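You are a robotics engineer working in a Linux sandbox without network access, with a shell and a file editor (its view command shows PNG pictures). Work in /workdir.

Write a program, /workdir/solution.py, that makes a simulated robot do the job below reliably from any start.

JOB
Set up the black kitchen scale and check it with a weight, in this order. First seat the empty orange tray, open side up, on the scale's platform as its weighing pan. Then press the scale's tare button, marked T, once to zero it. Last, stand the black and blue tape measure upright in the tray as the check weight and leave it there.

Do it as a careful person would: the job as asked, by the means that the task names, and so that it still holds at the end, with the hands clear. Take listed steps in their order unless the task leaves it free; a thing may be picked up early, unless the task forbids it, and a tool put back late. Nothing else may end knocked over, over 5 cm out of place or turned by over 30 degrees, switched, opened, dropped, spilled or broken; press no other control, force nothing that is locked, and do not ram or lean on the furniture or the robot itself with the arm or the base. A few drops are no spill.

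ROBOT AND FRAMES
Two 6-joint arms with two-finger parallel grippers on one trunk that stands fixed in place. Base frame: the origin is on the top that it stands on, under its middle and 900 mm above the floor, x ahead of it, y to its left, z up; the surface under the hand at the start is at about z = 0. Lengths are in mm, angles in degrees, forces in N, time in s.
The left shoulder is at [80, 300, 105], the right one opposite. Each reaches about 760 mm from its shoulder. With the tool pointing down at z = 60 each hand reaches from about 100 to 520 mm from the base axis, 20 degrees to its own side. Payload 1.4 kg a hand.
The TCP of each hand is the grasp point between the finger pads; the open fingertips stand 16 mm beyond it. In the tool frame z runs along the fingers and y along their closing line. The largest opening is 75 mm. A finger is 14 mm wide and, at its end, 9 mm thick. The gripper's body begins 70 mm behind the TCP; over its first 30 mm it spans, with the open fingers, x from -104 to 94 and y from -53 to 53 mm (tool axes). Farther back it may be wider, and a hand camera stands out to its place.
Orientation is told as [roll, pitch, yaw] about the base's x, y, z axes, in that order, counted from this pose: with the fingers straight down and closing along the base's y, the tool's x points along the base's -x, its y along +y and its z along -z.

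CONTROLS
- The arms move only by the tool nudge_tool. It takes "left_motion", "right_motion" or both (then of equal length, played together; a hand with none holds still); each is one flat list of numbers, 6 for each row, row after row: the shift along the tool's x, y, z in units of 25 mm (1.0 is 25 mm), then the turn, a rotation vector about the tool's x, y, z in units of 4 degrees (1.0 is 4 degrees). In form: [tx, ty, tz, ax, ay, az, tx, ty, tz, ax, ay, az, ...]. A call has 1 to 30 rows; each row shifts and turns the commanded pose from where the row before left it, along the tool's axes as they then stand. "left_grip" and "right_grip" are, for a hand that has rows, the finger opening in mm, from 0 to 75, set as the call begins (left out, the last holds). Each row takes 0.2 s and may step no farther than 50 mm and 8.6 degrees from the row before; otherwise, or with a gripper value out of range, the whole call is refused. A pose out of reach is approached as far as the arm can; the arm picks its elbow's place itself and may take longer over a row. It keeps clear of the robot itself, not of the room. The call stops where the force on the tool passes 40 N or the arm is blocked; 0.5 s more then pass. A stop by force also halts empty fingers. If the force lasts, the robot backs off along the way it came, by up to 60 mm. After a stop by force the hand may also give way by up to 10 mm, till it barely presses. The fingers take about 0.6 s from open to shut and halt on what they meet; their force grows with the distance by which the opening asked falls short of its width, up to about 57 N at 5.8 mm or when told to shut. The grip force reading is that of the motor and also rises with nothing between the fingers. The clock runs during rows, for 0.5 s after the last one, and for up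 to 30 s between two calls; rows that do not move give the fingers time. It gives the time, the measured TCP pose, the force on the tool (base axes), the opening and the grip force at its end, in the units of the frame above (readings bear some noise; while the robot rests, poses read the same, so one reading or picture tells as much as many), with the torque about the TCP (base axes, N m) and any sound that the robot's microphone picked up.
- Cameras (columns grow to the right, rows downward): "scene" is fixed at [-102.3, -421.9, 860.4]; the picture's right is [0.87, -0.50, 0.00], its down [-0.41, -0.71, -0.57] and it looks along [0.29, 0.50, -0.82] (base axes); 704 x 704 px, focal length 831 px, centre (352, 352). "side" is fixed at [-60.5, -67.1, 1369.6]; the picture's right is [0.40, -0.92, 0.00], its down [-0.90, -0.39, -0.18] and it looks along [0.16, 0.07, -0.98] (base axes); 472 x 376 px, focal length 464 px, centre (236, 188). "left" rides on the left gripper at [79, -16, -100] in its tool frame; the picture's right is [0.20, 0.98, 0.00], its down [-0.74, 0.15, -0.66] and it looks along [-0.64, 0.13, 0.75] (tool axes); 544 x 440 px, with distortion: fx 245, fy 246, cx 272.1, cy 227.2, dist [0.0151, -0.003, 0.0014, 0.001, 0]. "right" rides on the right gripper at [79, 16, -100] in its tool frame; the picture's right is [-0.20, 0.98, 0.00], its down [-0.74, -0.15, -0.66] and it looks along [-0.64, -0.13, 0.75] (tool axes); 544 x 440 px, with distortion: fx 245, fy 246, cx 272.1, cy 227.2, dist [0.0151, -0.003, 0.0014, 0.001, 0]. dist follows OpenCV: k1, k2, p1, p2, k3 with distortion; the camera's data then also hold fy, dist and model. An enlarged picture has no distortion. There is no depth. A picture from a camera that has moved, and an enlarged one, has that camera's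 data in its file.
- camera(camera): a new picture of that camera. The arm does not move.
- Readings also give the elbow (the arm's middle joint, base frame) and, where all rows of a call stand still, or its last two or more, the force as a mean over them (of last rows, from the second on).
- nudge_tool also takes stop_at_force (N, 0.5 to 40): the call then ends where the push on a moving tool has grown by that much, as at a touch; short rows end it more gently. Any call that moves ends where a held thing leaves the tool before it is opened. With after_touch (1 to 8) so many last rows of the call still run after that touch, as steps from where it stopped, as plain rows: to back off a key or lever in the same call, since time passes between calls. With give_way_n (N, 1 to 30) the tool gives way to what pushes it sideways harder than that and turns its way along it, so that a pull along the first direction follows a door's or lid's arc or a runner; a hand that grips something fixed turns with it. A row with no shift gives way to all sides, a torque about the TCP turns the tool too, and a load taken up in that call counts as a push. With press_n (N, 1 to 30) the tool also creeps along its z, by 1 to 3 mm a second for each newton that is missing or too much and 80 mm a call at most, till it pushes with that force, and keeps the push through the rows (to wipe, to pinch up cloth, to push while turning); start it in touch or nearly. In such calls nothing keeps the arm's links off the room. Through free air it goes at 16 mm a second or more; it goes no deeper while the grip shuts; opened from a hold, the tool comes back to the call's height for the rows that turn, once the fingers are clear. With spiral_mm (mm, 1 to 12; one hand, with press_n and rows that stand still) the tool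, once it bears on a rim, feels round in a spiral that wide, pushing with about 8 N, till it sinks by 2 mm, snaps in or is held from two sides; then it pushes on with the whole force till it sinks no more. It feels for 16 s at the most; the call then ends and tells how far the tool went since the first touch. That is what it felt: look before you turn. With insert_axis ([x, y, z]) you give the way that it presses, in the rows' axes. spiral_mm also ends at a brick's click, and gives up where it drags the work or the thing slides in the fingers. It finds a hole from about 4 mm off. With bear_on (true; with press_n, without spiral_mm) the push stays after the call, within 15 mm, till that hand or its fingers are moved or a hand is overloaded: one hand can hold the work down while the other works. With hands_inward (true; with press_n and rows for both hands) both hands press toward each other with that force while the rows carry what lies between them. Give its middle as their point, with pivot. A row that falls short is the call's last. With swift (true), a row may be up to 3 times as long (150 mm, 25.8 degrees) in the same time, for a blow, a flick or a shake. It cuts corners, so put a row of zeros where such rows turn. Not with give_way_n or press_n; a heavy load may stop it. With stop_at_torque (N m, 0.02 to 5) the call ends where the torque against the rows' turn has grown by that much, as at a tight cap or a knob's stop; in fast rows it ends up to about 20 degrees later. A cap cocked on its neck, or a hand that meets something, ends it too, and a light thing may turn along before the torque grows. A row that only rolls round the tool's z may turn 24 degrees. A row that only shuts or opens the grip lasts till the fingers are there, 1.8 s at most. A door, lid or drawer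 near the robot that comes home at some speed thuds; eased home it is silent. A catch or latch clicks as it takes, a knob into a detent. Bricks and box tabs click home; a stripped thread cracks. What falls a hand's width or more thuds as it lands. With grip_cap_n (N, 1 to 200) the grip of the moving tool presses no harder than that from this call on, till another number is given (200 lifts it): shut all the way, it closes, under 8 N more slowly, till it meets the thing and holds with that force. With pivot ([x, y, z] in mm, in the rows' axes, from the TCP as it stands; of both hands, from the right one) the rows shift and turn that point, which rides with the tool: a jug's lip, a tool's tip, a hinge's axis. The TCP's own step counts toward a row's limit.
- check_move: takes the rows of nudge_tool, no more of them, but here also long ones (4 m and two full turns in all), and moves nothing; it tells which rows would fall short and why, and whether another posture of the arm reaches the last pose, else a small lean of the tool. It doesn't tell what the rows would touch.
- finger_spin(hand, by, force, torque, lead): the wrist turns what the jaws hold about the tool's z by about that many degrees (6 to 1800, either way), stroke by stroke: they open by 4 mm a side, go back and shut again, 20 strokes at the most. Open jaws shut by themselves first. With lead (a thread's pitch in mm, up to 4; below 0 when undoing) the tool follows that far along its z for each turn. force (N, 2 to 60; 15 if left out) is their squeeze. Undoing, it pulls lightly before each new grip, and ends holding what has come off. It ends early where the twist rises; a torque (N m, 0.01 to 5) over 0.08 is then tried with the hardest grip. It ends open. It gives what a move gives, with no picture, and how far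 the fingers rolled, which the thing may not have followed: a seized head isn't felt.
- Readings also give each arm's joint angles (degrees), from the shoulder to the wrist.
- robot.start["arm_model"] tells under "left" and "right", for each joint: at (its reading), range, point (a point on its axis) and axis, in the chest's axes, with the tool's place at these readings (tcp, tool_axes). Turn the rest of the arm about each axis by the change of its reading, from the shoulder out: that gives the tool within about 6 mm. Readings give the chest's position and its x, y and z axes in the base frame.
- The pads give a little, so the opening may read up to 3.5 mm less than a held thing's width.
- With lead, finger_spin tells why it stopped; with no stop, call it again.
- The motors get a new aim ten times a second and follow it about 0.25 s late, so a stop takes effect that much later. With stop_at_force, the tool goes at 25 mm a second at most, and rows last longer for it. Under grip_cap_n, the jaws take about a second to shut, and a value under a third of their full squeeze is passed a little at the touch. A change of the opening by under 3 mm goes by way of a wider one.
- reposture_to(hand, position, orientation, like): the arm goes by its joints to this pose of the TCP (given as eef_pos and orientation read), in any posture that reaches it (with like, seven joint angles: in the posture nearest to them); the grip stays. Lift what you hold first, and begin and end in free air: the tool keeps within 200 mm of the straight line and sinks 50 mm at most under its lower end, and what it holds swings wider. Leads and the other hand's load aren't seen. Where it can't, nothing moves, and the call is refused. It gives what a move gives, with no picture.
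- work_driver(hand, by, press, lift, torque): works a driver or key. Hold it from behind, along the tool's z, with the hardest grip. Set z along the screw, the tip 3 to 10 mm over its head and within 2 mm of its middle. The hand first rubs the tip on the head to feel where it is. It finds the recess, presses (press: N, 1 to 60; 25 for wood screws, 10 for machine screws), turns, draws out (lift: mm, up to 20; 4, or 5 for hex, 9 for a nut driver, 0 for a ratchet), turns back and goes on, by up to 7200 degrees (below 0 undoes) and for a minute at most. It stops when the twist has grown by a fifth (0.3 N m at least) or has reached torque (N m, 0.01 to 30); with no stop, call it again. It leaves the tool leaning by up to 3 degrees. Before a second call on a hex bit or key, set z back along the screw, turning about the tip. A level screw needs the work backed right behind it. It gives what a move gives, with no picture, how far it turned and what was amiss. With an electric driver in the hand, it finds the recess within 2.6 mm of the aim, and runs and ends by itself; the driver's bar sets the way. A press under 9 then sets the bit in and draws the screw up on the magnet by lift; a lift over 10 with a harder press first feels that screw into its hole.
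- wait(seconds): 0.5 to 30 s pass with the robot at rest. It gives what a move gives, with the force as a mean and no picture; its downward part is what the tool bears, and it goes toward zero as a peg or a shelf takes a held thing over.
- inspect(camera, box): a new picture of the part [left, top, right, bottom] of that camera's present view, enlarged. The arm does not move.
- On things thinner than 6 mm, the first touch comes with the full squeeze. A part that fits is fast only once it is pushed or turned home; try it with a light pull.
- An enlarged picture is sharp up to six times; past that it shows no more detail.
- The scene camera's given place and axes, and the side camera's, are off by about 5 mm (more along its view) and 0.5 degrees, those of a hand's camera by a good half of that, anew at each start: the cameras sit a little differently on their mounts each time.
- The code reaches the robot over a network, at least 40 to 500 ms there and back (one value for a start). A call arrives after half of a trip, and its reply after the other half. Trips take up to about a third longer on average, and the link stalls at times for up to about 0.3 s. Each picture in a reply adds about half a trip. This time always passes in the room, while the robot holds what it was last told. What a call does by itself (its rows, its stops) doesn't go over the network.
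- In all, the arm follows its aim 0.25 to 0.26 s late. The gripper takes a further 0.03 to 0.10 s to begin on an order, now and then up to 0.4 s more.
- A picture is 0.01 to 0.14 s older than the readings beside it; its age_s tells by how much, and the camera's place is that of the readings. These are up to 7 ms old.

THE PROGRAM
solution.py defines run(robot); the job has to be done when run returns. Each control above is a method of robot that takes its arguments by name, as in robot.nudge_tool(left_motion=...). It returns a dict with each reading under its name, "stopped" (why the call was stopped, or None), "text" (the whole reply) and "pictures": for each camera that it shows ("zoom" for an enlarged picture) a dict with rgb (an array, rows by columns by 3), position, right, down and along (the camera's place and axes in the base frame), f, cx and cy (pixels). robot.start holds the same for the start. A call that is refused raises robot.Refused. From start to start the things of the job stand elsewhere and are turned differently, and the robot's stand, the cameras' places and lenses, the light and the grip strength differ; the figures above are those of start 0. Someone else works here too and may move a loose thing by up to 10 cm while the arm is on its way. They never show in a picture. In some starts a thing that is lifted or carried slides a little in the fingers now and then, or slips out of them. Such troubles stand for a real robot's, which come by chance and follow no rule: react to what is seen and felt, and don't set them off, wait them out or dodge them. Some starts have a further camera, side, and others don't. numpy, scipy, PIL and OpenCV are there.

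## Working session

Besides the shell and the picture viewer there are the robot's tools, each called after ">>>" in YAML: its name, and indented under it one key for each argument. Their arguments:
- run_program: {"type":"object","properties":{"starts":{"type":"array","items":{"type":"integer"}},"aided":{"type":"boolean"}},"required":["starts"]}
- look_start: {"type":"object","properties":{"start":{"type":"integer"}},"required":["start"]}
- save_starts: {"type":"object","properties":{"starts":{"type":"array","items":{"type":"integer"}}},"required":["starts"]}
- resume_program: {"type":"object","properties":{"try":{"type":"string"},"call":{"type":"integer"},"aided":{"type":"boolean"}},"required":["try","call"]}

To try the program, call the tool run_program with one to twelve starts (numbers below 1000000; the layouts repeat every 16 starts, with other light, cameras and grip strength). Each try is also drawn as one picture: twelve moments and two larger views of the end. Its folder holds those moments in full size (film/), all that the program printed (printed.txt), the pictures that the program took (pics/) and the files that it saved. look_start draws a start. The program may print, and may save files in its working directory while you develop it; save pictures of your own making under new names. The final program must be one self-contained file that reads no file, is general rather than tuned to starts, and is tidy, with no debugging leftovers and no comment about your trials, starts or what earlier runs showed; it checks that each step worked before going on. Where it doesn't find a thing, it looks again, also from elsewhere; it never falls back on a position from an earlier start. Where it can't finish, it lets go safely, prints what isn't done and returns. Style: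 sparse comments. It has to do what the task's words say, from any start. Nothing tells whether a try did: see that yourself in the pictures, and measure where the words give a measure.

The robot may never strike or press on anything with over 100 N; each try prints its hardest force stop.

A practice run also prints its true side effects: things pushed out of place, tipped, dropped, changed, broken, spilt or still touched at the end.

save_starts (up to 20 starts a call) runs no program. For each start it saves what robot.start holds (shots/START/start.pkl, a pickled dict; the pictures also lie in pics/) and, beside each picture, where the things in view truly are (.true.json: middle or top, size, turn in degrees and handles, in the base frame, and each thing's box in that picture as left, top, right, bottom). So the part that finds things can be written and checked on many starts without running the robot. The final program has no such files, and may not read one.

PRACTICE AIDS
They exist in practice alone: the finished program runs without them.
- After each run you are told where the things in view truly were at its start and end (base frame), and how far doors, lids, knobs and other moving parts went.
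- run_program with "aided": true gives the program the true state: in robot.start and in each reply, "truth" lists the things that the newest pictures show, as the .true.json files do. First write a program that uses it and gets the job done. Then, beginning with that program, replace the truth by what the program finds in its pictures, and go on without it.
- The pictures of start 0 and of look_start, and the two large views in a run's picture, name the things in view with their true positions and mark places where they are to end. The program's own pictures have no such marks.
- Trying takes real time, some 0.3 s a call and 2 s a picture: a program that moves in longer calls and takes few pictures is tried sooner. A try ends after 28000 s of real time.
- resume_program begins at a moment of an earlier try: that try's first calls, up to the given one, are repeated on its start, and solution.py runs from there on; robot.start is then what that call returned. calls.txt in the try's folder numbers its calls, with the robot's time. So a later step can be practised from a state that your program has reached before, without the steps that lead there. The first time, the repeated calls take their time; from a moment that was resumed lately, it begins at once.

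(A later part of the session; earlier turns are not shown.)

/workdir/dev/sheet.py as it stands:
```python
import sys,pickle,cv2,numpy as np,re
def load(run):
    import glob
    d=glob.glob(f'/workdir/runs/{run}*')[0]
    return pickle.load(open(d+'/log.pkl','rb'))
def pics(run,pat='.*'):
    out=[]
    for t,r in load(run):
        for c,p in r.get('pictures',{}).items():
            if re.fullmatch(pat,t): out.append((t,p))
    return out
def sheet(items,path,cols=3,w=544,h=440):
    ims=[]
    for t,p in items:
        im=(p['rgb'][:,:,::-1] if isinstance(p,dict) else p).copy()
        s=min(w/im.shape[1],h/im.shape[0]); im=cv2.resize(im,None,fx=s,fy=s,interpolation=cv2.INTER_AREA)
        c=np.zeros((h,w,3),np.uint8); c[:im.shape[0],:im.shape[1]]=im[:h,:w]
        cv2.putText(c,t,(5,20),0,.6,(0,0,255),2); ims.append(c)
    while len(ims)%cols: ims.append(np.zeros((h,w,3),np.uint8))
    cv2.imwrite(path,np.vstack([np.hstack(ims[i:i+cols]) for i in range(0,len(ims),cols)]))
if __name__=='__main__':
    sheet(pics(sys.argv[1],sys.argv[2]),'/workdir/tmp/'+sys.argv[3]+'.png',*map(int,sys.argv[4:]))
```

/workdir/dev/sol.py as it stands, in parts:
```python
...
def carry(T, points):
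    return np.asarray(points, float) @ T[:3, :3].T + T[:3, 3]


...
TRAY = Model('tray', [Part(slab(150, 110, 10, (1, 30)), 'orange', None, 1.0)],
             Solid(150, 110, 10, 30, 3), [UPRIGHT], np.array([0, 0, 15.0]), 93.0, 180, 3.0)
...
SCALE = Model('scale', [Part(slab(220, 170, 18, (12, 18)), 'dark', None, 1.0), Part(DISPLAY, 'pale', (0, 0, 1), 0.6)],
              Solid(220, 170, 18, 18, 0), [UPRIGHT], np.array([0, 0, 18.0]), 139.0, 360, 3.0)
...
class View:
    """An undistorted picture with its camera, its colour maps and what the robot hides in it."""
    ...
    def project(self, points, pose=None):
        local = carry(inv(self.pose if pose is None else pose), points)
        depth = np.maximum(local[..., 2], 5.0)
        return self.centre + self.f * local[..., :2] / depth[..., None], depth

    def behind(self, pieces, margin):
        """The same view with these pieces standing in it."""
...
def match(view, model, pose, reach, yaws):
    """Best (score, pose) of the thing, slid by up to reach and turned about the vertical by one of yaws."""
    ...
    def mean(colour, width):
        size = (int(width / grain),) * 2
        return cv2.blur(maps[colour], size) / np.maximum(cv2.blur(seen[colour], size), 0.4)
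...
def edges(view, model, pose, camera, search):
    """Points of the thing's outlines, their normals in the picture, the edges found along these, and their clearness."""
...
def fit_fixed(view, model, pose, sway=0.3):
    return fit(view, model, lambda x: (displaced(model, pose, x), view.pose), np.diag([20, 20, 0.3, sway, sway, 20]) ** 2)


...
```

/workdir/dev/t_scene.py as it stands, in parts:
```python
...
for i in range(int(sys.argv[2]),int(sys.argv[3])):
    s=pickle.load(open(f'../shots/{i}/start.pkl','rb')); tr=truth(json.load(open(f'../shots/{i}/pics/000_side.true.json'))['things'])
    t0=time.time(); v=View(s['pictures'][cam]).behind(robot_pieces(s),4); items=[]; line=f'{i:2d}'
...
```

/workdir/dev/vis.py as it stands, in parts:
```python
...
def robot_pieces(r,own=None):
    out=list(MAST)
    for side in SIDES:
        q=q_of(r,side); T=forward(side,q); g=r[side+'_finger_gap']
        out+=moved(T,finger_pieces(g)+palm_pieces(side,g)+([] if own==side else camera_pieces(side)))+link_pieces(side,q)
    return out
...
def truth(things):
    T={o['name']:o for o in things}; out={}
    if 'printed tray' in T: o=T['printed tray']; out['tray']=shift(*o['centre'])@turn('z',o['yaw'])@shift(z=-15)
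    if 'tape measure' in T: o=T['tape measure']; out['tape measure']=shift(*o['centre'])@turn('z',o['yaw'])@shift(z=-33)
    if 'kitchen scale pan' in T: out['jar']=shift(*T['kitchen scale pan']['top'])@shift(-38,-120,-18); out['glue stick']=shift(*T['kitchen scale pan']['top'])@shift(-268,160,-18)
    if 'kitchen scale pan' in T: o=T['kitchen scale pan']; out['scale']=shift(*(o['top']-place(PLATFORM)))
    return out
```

```bash
cd /workdir/runs/006_start0 && grep -v '^  ' notes.txt | cut -c1-200; cat > /workdir/dev/fits.py <<'E'
import sys,glob,cv2,os,re
import sheet as S
d=glob.glob(f'/workdir/runs/{sys.argv[1]}*')[0]
fs=[f for f in sorted(glob.glob(d+'/fit_*.jpg')) if re.search(sys.argv[2],os.path.basename(f))]
a=list(map(int,sys.argv[3:])) or [4,400,324]
S.sheet([(os.path.basename(f)[4:-4],cv2.imread(f)) for f in fs],'/workdir/tmp/a.png',*a)
E
cat > /workdir/dev/shots.py <<'E'
import sys,glob,pickle
import sheet as S
L=pickle.load(open(glob.glob(f'/workdir/runs/{sys.argv[1]}*')[0]+'/log.pkl','rb'))
lo,hi=map(int,sys.argv[2].split('-')); a=list(map(int,sys.argv[3:])) or [4,400,324]
S.sheet([(f'{i+1} {c}',p) for i,(n,k,r) in enumerate(L) if lo<=i+1<=hi for c,p in r.get('pictures',{}).items()],'/workdir/tmp/a.png',*a)
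E
cd /workdir/dev; python3 shots.py 006 12-99
```

```text
[4]    true ed tray [219, 134, 15] 7 0 ale pan [498, 70, 18] -90  measure [60, -126, 33] 47 1
[5]    true ed tray [219, 134, 15] 7 0 ale pan [498, 70, 18] -90  measure [60, -126, 33] 47 1
[5] fixed scene jar 0.84 sup 0.96 len 172/0 at [459.  -44.9  -0. ] yaw 5.7 lean 0.0
[6]    true ed tray [219, 134, 15] 7 0 ale pan [498, 70, 18] -90  measure [60, -126, 33] 47 1
[6] fixed scene glue stick 0.75 sup 0.92 len 166/0 at [230.8 236.9  -0. ] yaw 8.5 lean 0.1
[7]    true ed tray [219, 134, 15] 7 0 ale pan [498, 70, 18] -90  measure [60, -126, 33] 47 1
[7] fixed scene scale 0.85 sup 0.86 len 499/144 at [481.1  76.1  -0. ] yaw 0.3 lean 0.2
[8]    true ed tray [219, 134, 15] 7 0 ale pan [498, 70, 18] -90  measure [60, -126, 33] 47 1
[8] fixed scene tray 0.93 sup 1.00 len 487/0 at [220.1 140.5  -0.1] yaw -172.4 lean 0.2
[9]    true ed tray [219, 134, 15] 7 0 ale pan [498, 70, 18] -90  measure [60, -126, 33] 47 1
[9] fixed scene tape measure 0.69 sup 0.77 len 87/158 at [  61.  -121.7    0. ] yaw 47.6 lean 0.0
[10]    true ed tray [219, 134, 15] 7 0 ale pan [498, 70, 18] -90  measure [60, -126, 33] 47 1
[10] fixed scene tape measure 0.50 sup 0.39 len 109/6 at [  45.2 -107.1   17. ] yaw 50.9 lean 90.0
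[11]    true ed tray [219, 134, 15] 7 0 ale pan [498, 70, 18] -90  measure [60, -126, 33] 47 1
[11] fixed scene tape measure 0.48 sup 0.40 len 81/47 at [  70.7 -152.    17. ] yaw 5.1 lean 90.0
[12]    true ed tray [219, 134, 15] 7 0 ale pan [498, 70, 18] -90  measure [60, -126, 33] 47 1
[13]    true ed tray [219, 134, 15] 7 0 ale pan [498, 70, 18] -90  measure [60, -126, 33] 47 1
[13] fixed side tape measure 0.72 sup 0.82 len 99/183 at [  63.9 -125.6    0. ] yaw 47.5 lean 0.0
[13] missing []
[13] plan left tray 19.54 hold [ 0.  53.5 27. ] yaw 180 tilt 10 gap 32.0 seat [18.  0. 18.] 90
[16]    true ed tray [219, 134, 15] 7 0 ale pan [498, 70, 18] -90  measure [60, -126, 33] 47 1
[16] hand left scale 0.81 sup 0.96 len 668/172 at [481.3  77.6  -0.1] yaw 2.9 lean 0.3
[16] hand left jar 0.90 sup 1.00 len 192/0 at [469.3 -45.7  -0.1] yaw 4.2 lean 0.1
[16] plan left tray 19.54 hold [ 0.  53.5 27. ] yaw 180 tilt 10 gap 32.0 seat [18.  0. 18.] 90
[18]    true ed tray [219, 134, 15] 7 0 ale pan [498, 70, 18] -90  measure [60, -126, 33] 47 1
[18] hand left tray 0.93 sup 1.00 len 511/0 at [217.1 137.2  -0. ] yaw -170.3 lean 0.2
[18] hand left glue stick 0.66 sup 0.86 len 180/0 at [226.9 244.4  -0.1] yaw 6.3 lean 0.1
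[20]    true ed tray [219, 134, 15] 7 0 ale pan [498, 70, 18] -90  measure [60, -126, 33] 47 1
[20] hand left tray 0.95 sup 1.00 len 478/0 at [216.8 139.   -0. ] yaw -170.1 lean 0.3
[20] hand left glue stick 0.67 sup 0.79 len 190/0 at [228.7 249.9  -0.3] yaw 5.6 lean 0.1
[24] gripped 2.10
[26]    true ed tray [219, 135, 73] 8 0 ale pan [498, 70, 18] -90  measure [60, -126, 33] 47 1
[30]    true ed tray [500, 70, 76] -90 0 ale pan [498, 70, 18] -90  measure [60, -126, 33] 47 1
[34]    true ed tray [502, 68, 48] -90 1 ale pan [498, 70, 18] -90  measure [60, -126, 33] 47 1
[35] lower 6 10.12 [1.9, -0.6, 0.4]
[36] lower 3 5.12 [1.7, -0.7, 0.0]
[37] lower 0 3.65 [-3.1, 1.4, 0.0]
[38] lower -3 -0.02 [1.5, -1.7, 0.1]
[39] lower -6 -1.14 [4.0, -3.1, 5.5]
[40] lower -9 -1.64 [-5.8, 2.7, 3.6]
[41]    true ed tray [502, 69, 33] -90 0 ale pan [498, 70, 18] -90  measure [60, -126, 33] 47 1
[45]    true ed tray [516, 69, 33] -90 0 ale pan [498, 70, 18] -90  measure [60, -126, 33] 47 1
[45] hand left scale 0.78 sup 0.95 len 442/172 at [477.9  78.   -0.1] yaw 2.6 lean 0.2
[45] hand left jar 0.87 sup 1.00 len 190/0 at [466.7 -46.2  -0.1] yaw 3.4 lean 0.1
[45] hand left tray 0.95 sup 0.97 len 328/0 at [514.9  79.9  17.9] yaw 92.9 lean 0.4
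[47]    true ed tray [516, 69, 33] -90 0 ale pan [498, 70, 18] -90  measure [60, -126, 33] 47 1
[47] lost left scale 0.49
Traceback (most recent call last):
<run_path>.Setback: the scale is not where it was
```

View /workdir/tmp/a.png

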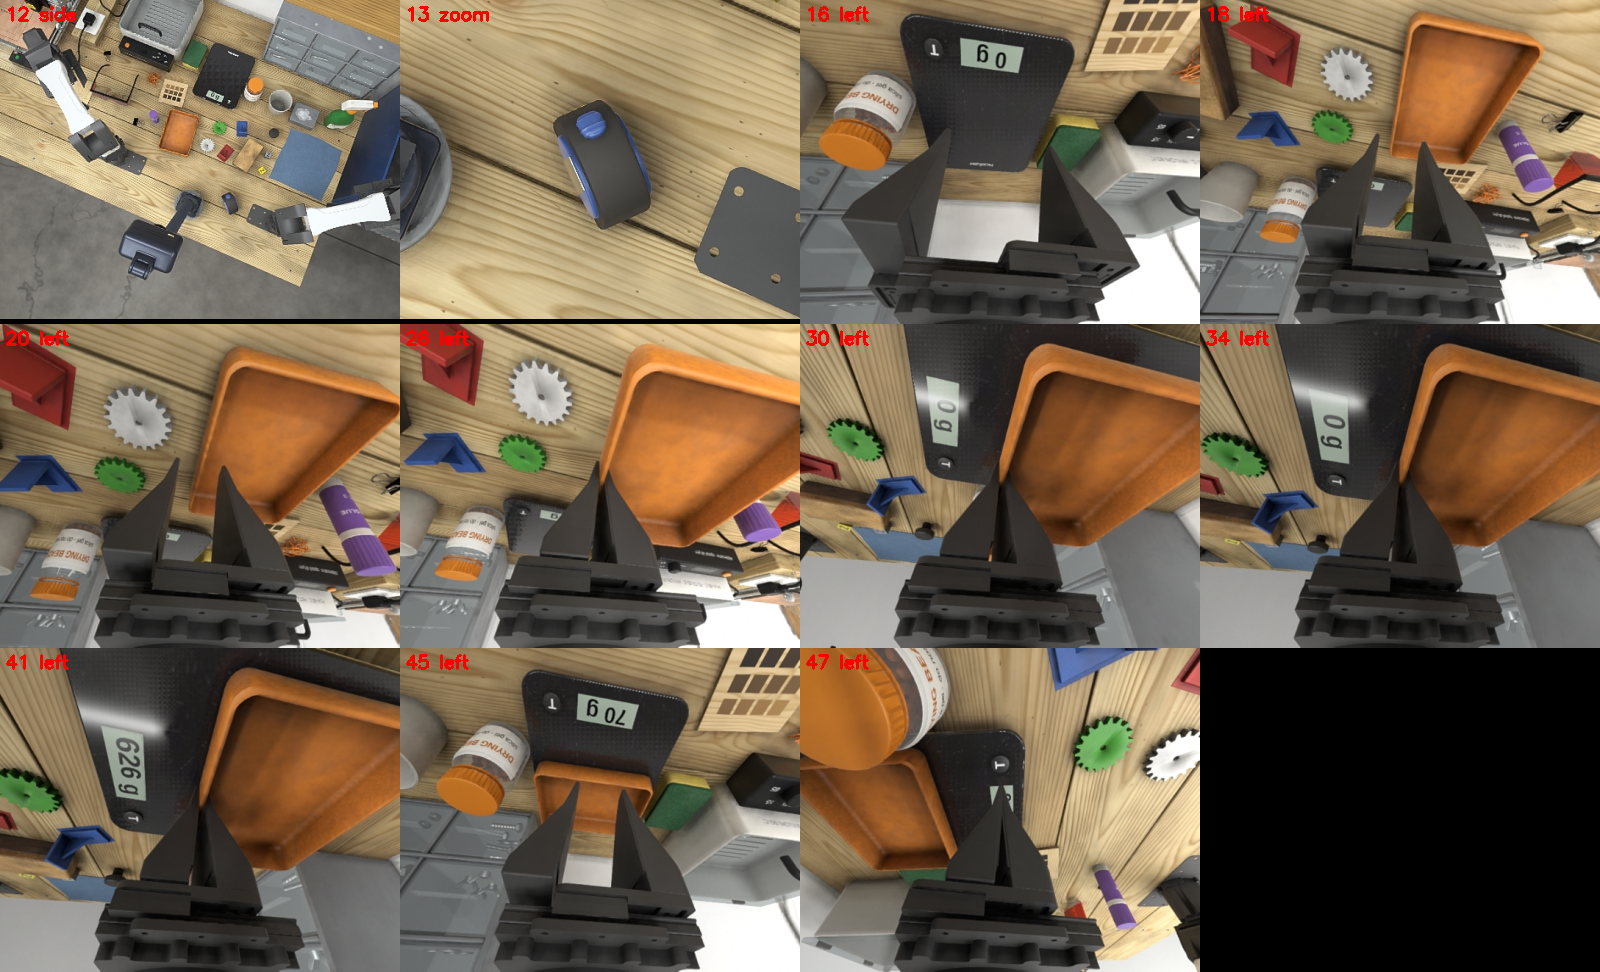

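```bash
cd /workdir/dev && cat > calls.py <<'E'
import sys,glob,pickle,numpy as np
np.set_printoptions(precision=1,suppress=True,linewidth=200)
L=pickle.load(open(glob.glob(f'/workdir/runs/{sys.argv[1]}*')[0]+'/log.pkl','rb'))
lo,hi=map(int,sys.argv[2].split('-'))
for i,(n,k,r) in enumerate(L):
    if lo<=i+1<=hi and 'time_s' in r:
        s='left' if 'left_motion' in k or k.get('hand')=='left' else 'right'
        m=np.reshape(k.get(s+'_motion',np.zeros(6)),(-1,6))
        print(i+1,s[0],'t',r['time_s'],'rows',len(m),m[:,:3].sum(0)*25,{a:b for a,b in k.items() if 'motion' not in a},'pos',r[s+'_eef_pos'],r[s+'_orientation'],'F',r[s+'_contact_force'],'gap',r[s+'_finger_gap'],r[s+'_gripper_force'],r['stopped'] or '')
E
python3 calls.py 006 17-46; python3 - <<'E'
import pickle
L=pickle.load(open('/workdir/runs/006_start0/log.pkl','rb')); print(L[39][2]['text']); print(L[40][2]['text'][:600])
E
```

```text
17 l t 46.9 rows 6 [202.6  14.3 -14.2] {'left_grip': 32.0} pos [209.9, 76.9, 113.3] [-1.9, -6.8, 9.0] F [2.1, -2.3, 1.3] gap 32.2 0.0 
19 l t 48.9 rows 3 [-0.1 -0.6 58.5] {} pos [216.6, 74.2, 57.4] [-2.7, -7.2, 11.5] F [-0.9, 0.2, 1.2] gap 32.2 0.0 
21 l t 50.6 rows 1 [-1.5  2.5  1.3] {} pos [217.3, 77.1, 55.1] [-2.5, -7.0, 12.0] F [0.1, 0.6, 0.1] gap 32.2 0.0 
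22 l t 51.9 rows 3 [-1.8  0.8 28.2] {} pos [223.9, 78.2, 28.4] [-2.4, -7.1, 12.2] F [0.1, 0.2, 1.3] gap 32.2 0.0 
23 l t 52.8 rows 1 [ 1.7 -0.4  1.2] {} pos [222.6, 78.1, 26.1] [-2.6, -6.9, 11.5] F [0.6, -0.4, 1.2] gap 32.2 0.1 
24 l t 54.4 rows 4 [0. 0. 0.] {'left_grip': 0.0} pos [222.4, 78.0, 25.9] [-2.6, -6.9, 11.4] F [-0.4, 0.7, 3.9] gap 2.1 56.7 
25 l t 56.3 rows 6 [ -7.4  -3.1 -59.5] {} pos [223.8, 77.7, 84.0] [-2.6, -6.9, 11.3] F [0.8, 0.8, -2.9] gap 2.1 56.6 
27 l t 59.3 rows 6 [-72.5   0.1   9.9] {} pos [297.2, 74.2, 85.3] [-4.0, -9.5, -20.6] F [-3.9, 2.1, -1.5] gap 2.1 56.8 
28 l t 61.2 rows 6 [-60.3  40.   10.2] {} pos [372.5, 70.8, 84.2] [-3.9, -11.6, -53.5] F [-4.3, 2.0, -2.6] gap 2.1 57.2 
29 l t 63.0 rows 6 [-29.1  65.5   3.9] {} pos [444.0, 70.5, 83.0] [-2.3, -13.1, -85.6] F [-5.6, 2.8, -2.0] gap 2.1 56.6 
31 l t 64.9 rows 4 [ 5.1  1.7 29.6] {} pos [442.5, 68.2, 51.2] [-2.8, -13.1, -85.6] F [-1.9, 1.0, -0.8] gap 2.1 56.4 
32 l t 65.8 rows 1 [ 0.5  2.1 -2.3] {} pos [443.9, 69.1, 51.3] [-2.3, -13.4, -85.6] F [5.6, -2.9, 0.8] gap 2.1 57.1 
33 l t 66.6 rows 1 [-0.8  0.8 -2.1] {} pos [446.2, 68.0, 54.6] [-1.9, -13.7, -85.6] F [-2.9, 1.1, -2.3] gap 2.1 57.2 
35 l t 67.8 rows 1 [ 1.1 -0.   5.9] {} pos [445.5, 68.2, 51.4] [-1.9, -13.6, -85.6] F [1.9, -0.6, 0.4] gap 2.1 57.0 
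36 l t 68.7 rows 1 [ 0.5 -0.   3. ] {} pos [445.2, 68.4, 46.7] [-2.1, -13.5, -85.6] F [1.7, -0.7, 0.0] gap 2.1 56.9 
37 l t 69.6 rows 1 [0.5 0.  3. ] {} pos [445.7, 67.7, 44.5] [-2.0, -13.6, -85.6] F [-3.1, 1.4, 0.0] gap 2.1 57.4 
38 l t 70.5 rows 1 [ 0.5 -0.   3. ] {} pos [445.2, 68.4, 41.3] [-2.0, -13.6, -85.6] F [1.5, -1.7, 0.1] gap 2.1 57.7 
39 l t 71.4 rows 1 [0.5 0.  3. ] {} pos [445.2, 68.7, 39.8] [-1.9, -13.4, -85.6] F [4.0, -3.1, 5.5] gap 2.1 57.2 
40 l t 72.3 rows 1 [ 0.5 -0.   3. ] {} pos [444.9, 68.4, 39.1] [-1.8, -13.3, -85.7] F [-5.8, 2.7, 3.6] gap 2.1 57.4 
42 l t 74.3 rows 4 [0. 0. 0.] {'left_grip': 32.0} pos [445.2, 67.9, 38.7] [-1.5, -13.4, -85.7] F [2.9, -2.0, 8.5] gap 31.8 0.1 
43 l t 76.0 rows 5 [ -3.   -1.1 -49.9] {} pos [447.7, 75.8, 82.3] [-1.3, -13.4, -85.5] F [-2.0, 0.5, -1.6] gap 32.2 0.0 
44 l t 79.6 rows 12 [  9.5 -41.1 -48.7] {} pos [411.6, 68.9, 132.9] [-4.1, -8.0, 1.5] F [-3.9, 2.5, -2.6] gap 32.2 0.0 
46 l t 83.9 rows 11 [ 41.7 -39.   47.2] {'left_grip': 0.0} pos [395.6, 15.3, 85.1] [1.1, 3.1, 79.2] F [4.7, -3.0, 1.5] gap 0.1 42.7 
time_s: 72.3
left_eef_pos: [444.9, 68.4, 39.1]
left_orientation: [-1.8, -13.3, -85.7]
left_contact_force: [-5.8, 2.7, 3.6]
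left_ft_torque: [0.17, 0.01, -0.02]
left_finger_gap: 2.1
left_gripper_force: 57.4
left_joint angles: [31.1, 41.9, 0.0, 65.7, 66.1, 78.1, -54.1]
left_elbow: [227.5, 200.4, 301.4]
right_eef_pos: [178.8, -471.2, 206.5]
right_orientation: [-0.3, -11.9, -54.6]
right_contact_force: [-0.4, -0.5, -0.4]
right_ft_torque: [0.01, 0.01, -0.02]
right_finger_gap: 75.2
right_gripper_force: 0.0
right_joint angles: [-55.0, -11.9, 0.0, 95.4, 84.7, 90.2, -0.3]
right_elbow: [39.8, -274.7, 366.3]
left joints allow a turn about the tool's z of: [60.0, -180.0]
chest position: [0.1, -0.0, 105.2]
chest axes: [[1.0, 0.0, 0.0001], [0.0, 1.0, 0.0], [-0.0001, 0.0, 1.0]]
taken
```

```bash
cd /workdir/dev && cat > /workdir/tmp/c3.py <<'E'
import sys; sys.path.insert(0,'/workdir/dev')
from vis import *
import sol
np.set_printoptions(precision=2)
def dims(v,m,pose):
    f=fit_fixed(v,m,pose)
    if f.support<.8 or f.length<3.5*m.radius: return
    pts,n,tg,cl,main=edges(v,m,f.pose,v.pose,2)
    uv,d=v.project(carry(f.pose,pts)); miss=((tg-uv)*n).sum(1)*d/v.f
    ok=main&(cl>.8)&(abs(miss)<2.5); s=m.solid
    top=pts[:,2]>s.height-.5; corner=(abs(pts[:,0])>s.length/2-s.radius*.8)&(abs(pts[:,1])>s.width/2-s.radius*.8)
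    xe=abs(pts[:,0])>s.length/2-.1
    g=lambda k: miss[ok&k].mean() if (ok&k).sum()>2 else np.nan
    return [g(top&xe&~corner),g(top&~xe&~corner),g(top&corner),g(~top&~corner),g(~top&corner),miss[~main&(cl>.8)].mean() if (~main).any() else 0]
for m,tag in ((TRAY,'ztray'),(SCALE,'zscale')):
  for cam in ('scene','side'):
    R=[]
    for i in range(32):
        s=pickle.load(open(f'../shots/{i}/start.pkl','rb')); tr=truth(json.load(open(f'../shots/{i}/pics/000_side.true.json'))['things'])
        v=View(s['pictures'][cam]).behind(robot_pieces(s),4); r=dims(v,m,match(v,m,tr[m.name],30,[0])[1])
        if r: R.append(r)
    print(m.name,cam,len(R),np.nanmean(R,0))
  R=[]
  for k in (4,6,7,8,11,15):
    L=dict(S.load(f'005_start{k}')); tr=truth(json.load(open(f'../shots/{k}/pics/000_side.true.json'))['things'])
    v0=View(L['scene']['pictures']['scene']); v=View(L[tag]['pictures']['zoom'],v0.tone); r=dims(v,m,match(v,m,tr[m.name],30,[0])[1])
    if r: R.append(r)
  print(m.name,'zoom',len(R),np.nanmean(R,0))
E
python3 /workdir/tmp/c3.py 2>/dev/null; python3 - <<'E'
import sys; sys.path.insert(0,'/workdir/dev')
import pickle,cv2,sheet as S
L=pickle.load(open('/workdir/runs/006_start0/log.pkl','rb'))
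f=lambda i,sl: cv2.resize(L[i-1][2]['pictures']['left']['rgb'][sl][:,:,::-1],None,fx=3,fy=3,interpolation=cv2.INTER_CUBIC)
import numpy as np
S.sheet([('26',f(26,np.s_[10:260,200:400])),('41',f(41,np.s_[10:260,200:400]))],'/workdir/tmp/a.png',2,600,750)
E
```

```text
tray scene 24 [-0.54 -1.15 -0.8  -0.64 -0.05  0.  ]
tray side 29 [ 0.17 -0.53 -0.82 -0.3  -0.95  0.  ]
tray zoom 3 [ 0.22 -1.04 -0.9  -0.6  -0.38  0.  ]
scale scene 3 [-0.23  0.17 -0.63  0.01 -0.51  0.27]
scale side 11 [-0.29  0.56 -0.79  0.12 -1.63  0.54]
scale zoom 1 [ 1.22 -0.25 -0.71 -0.08 -0.82 -0.05]
```

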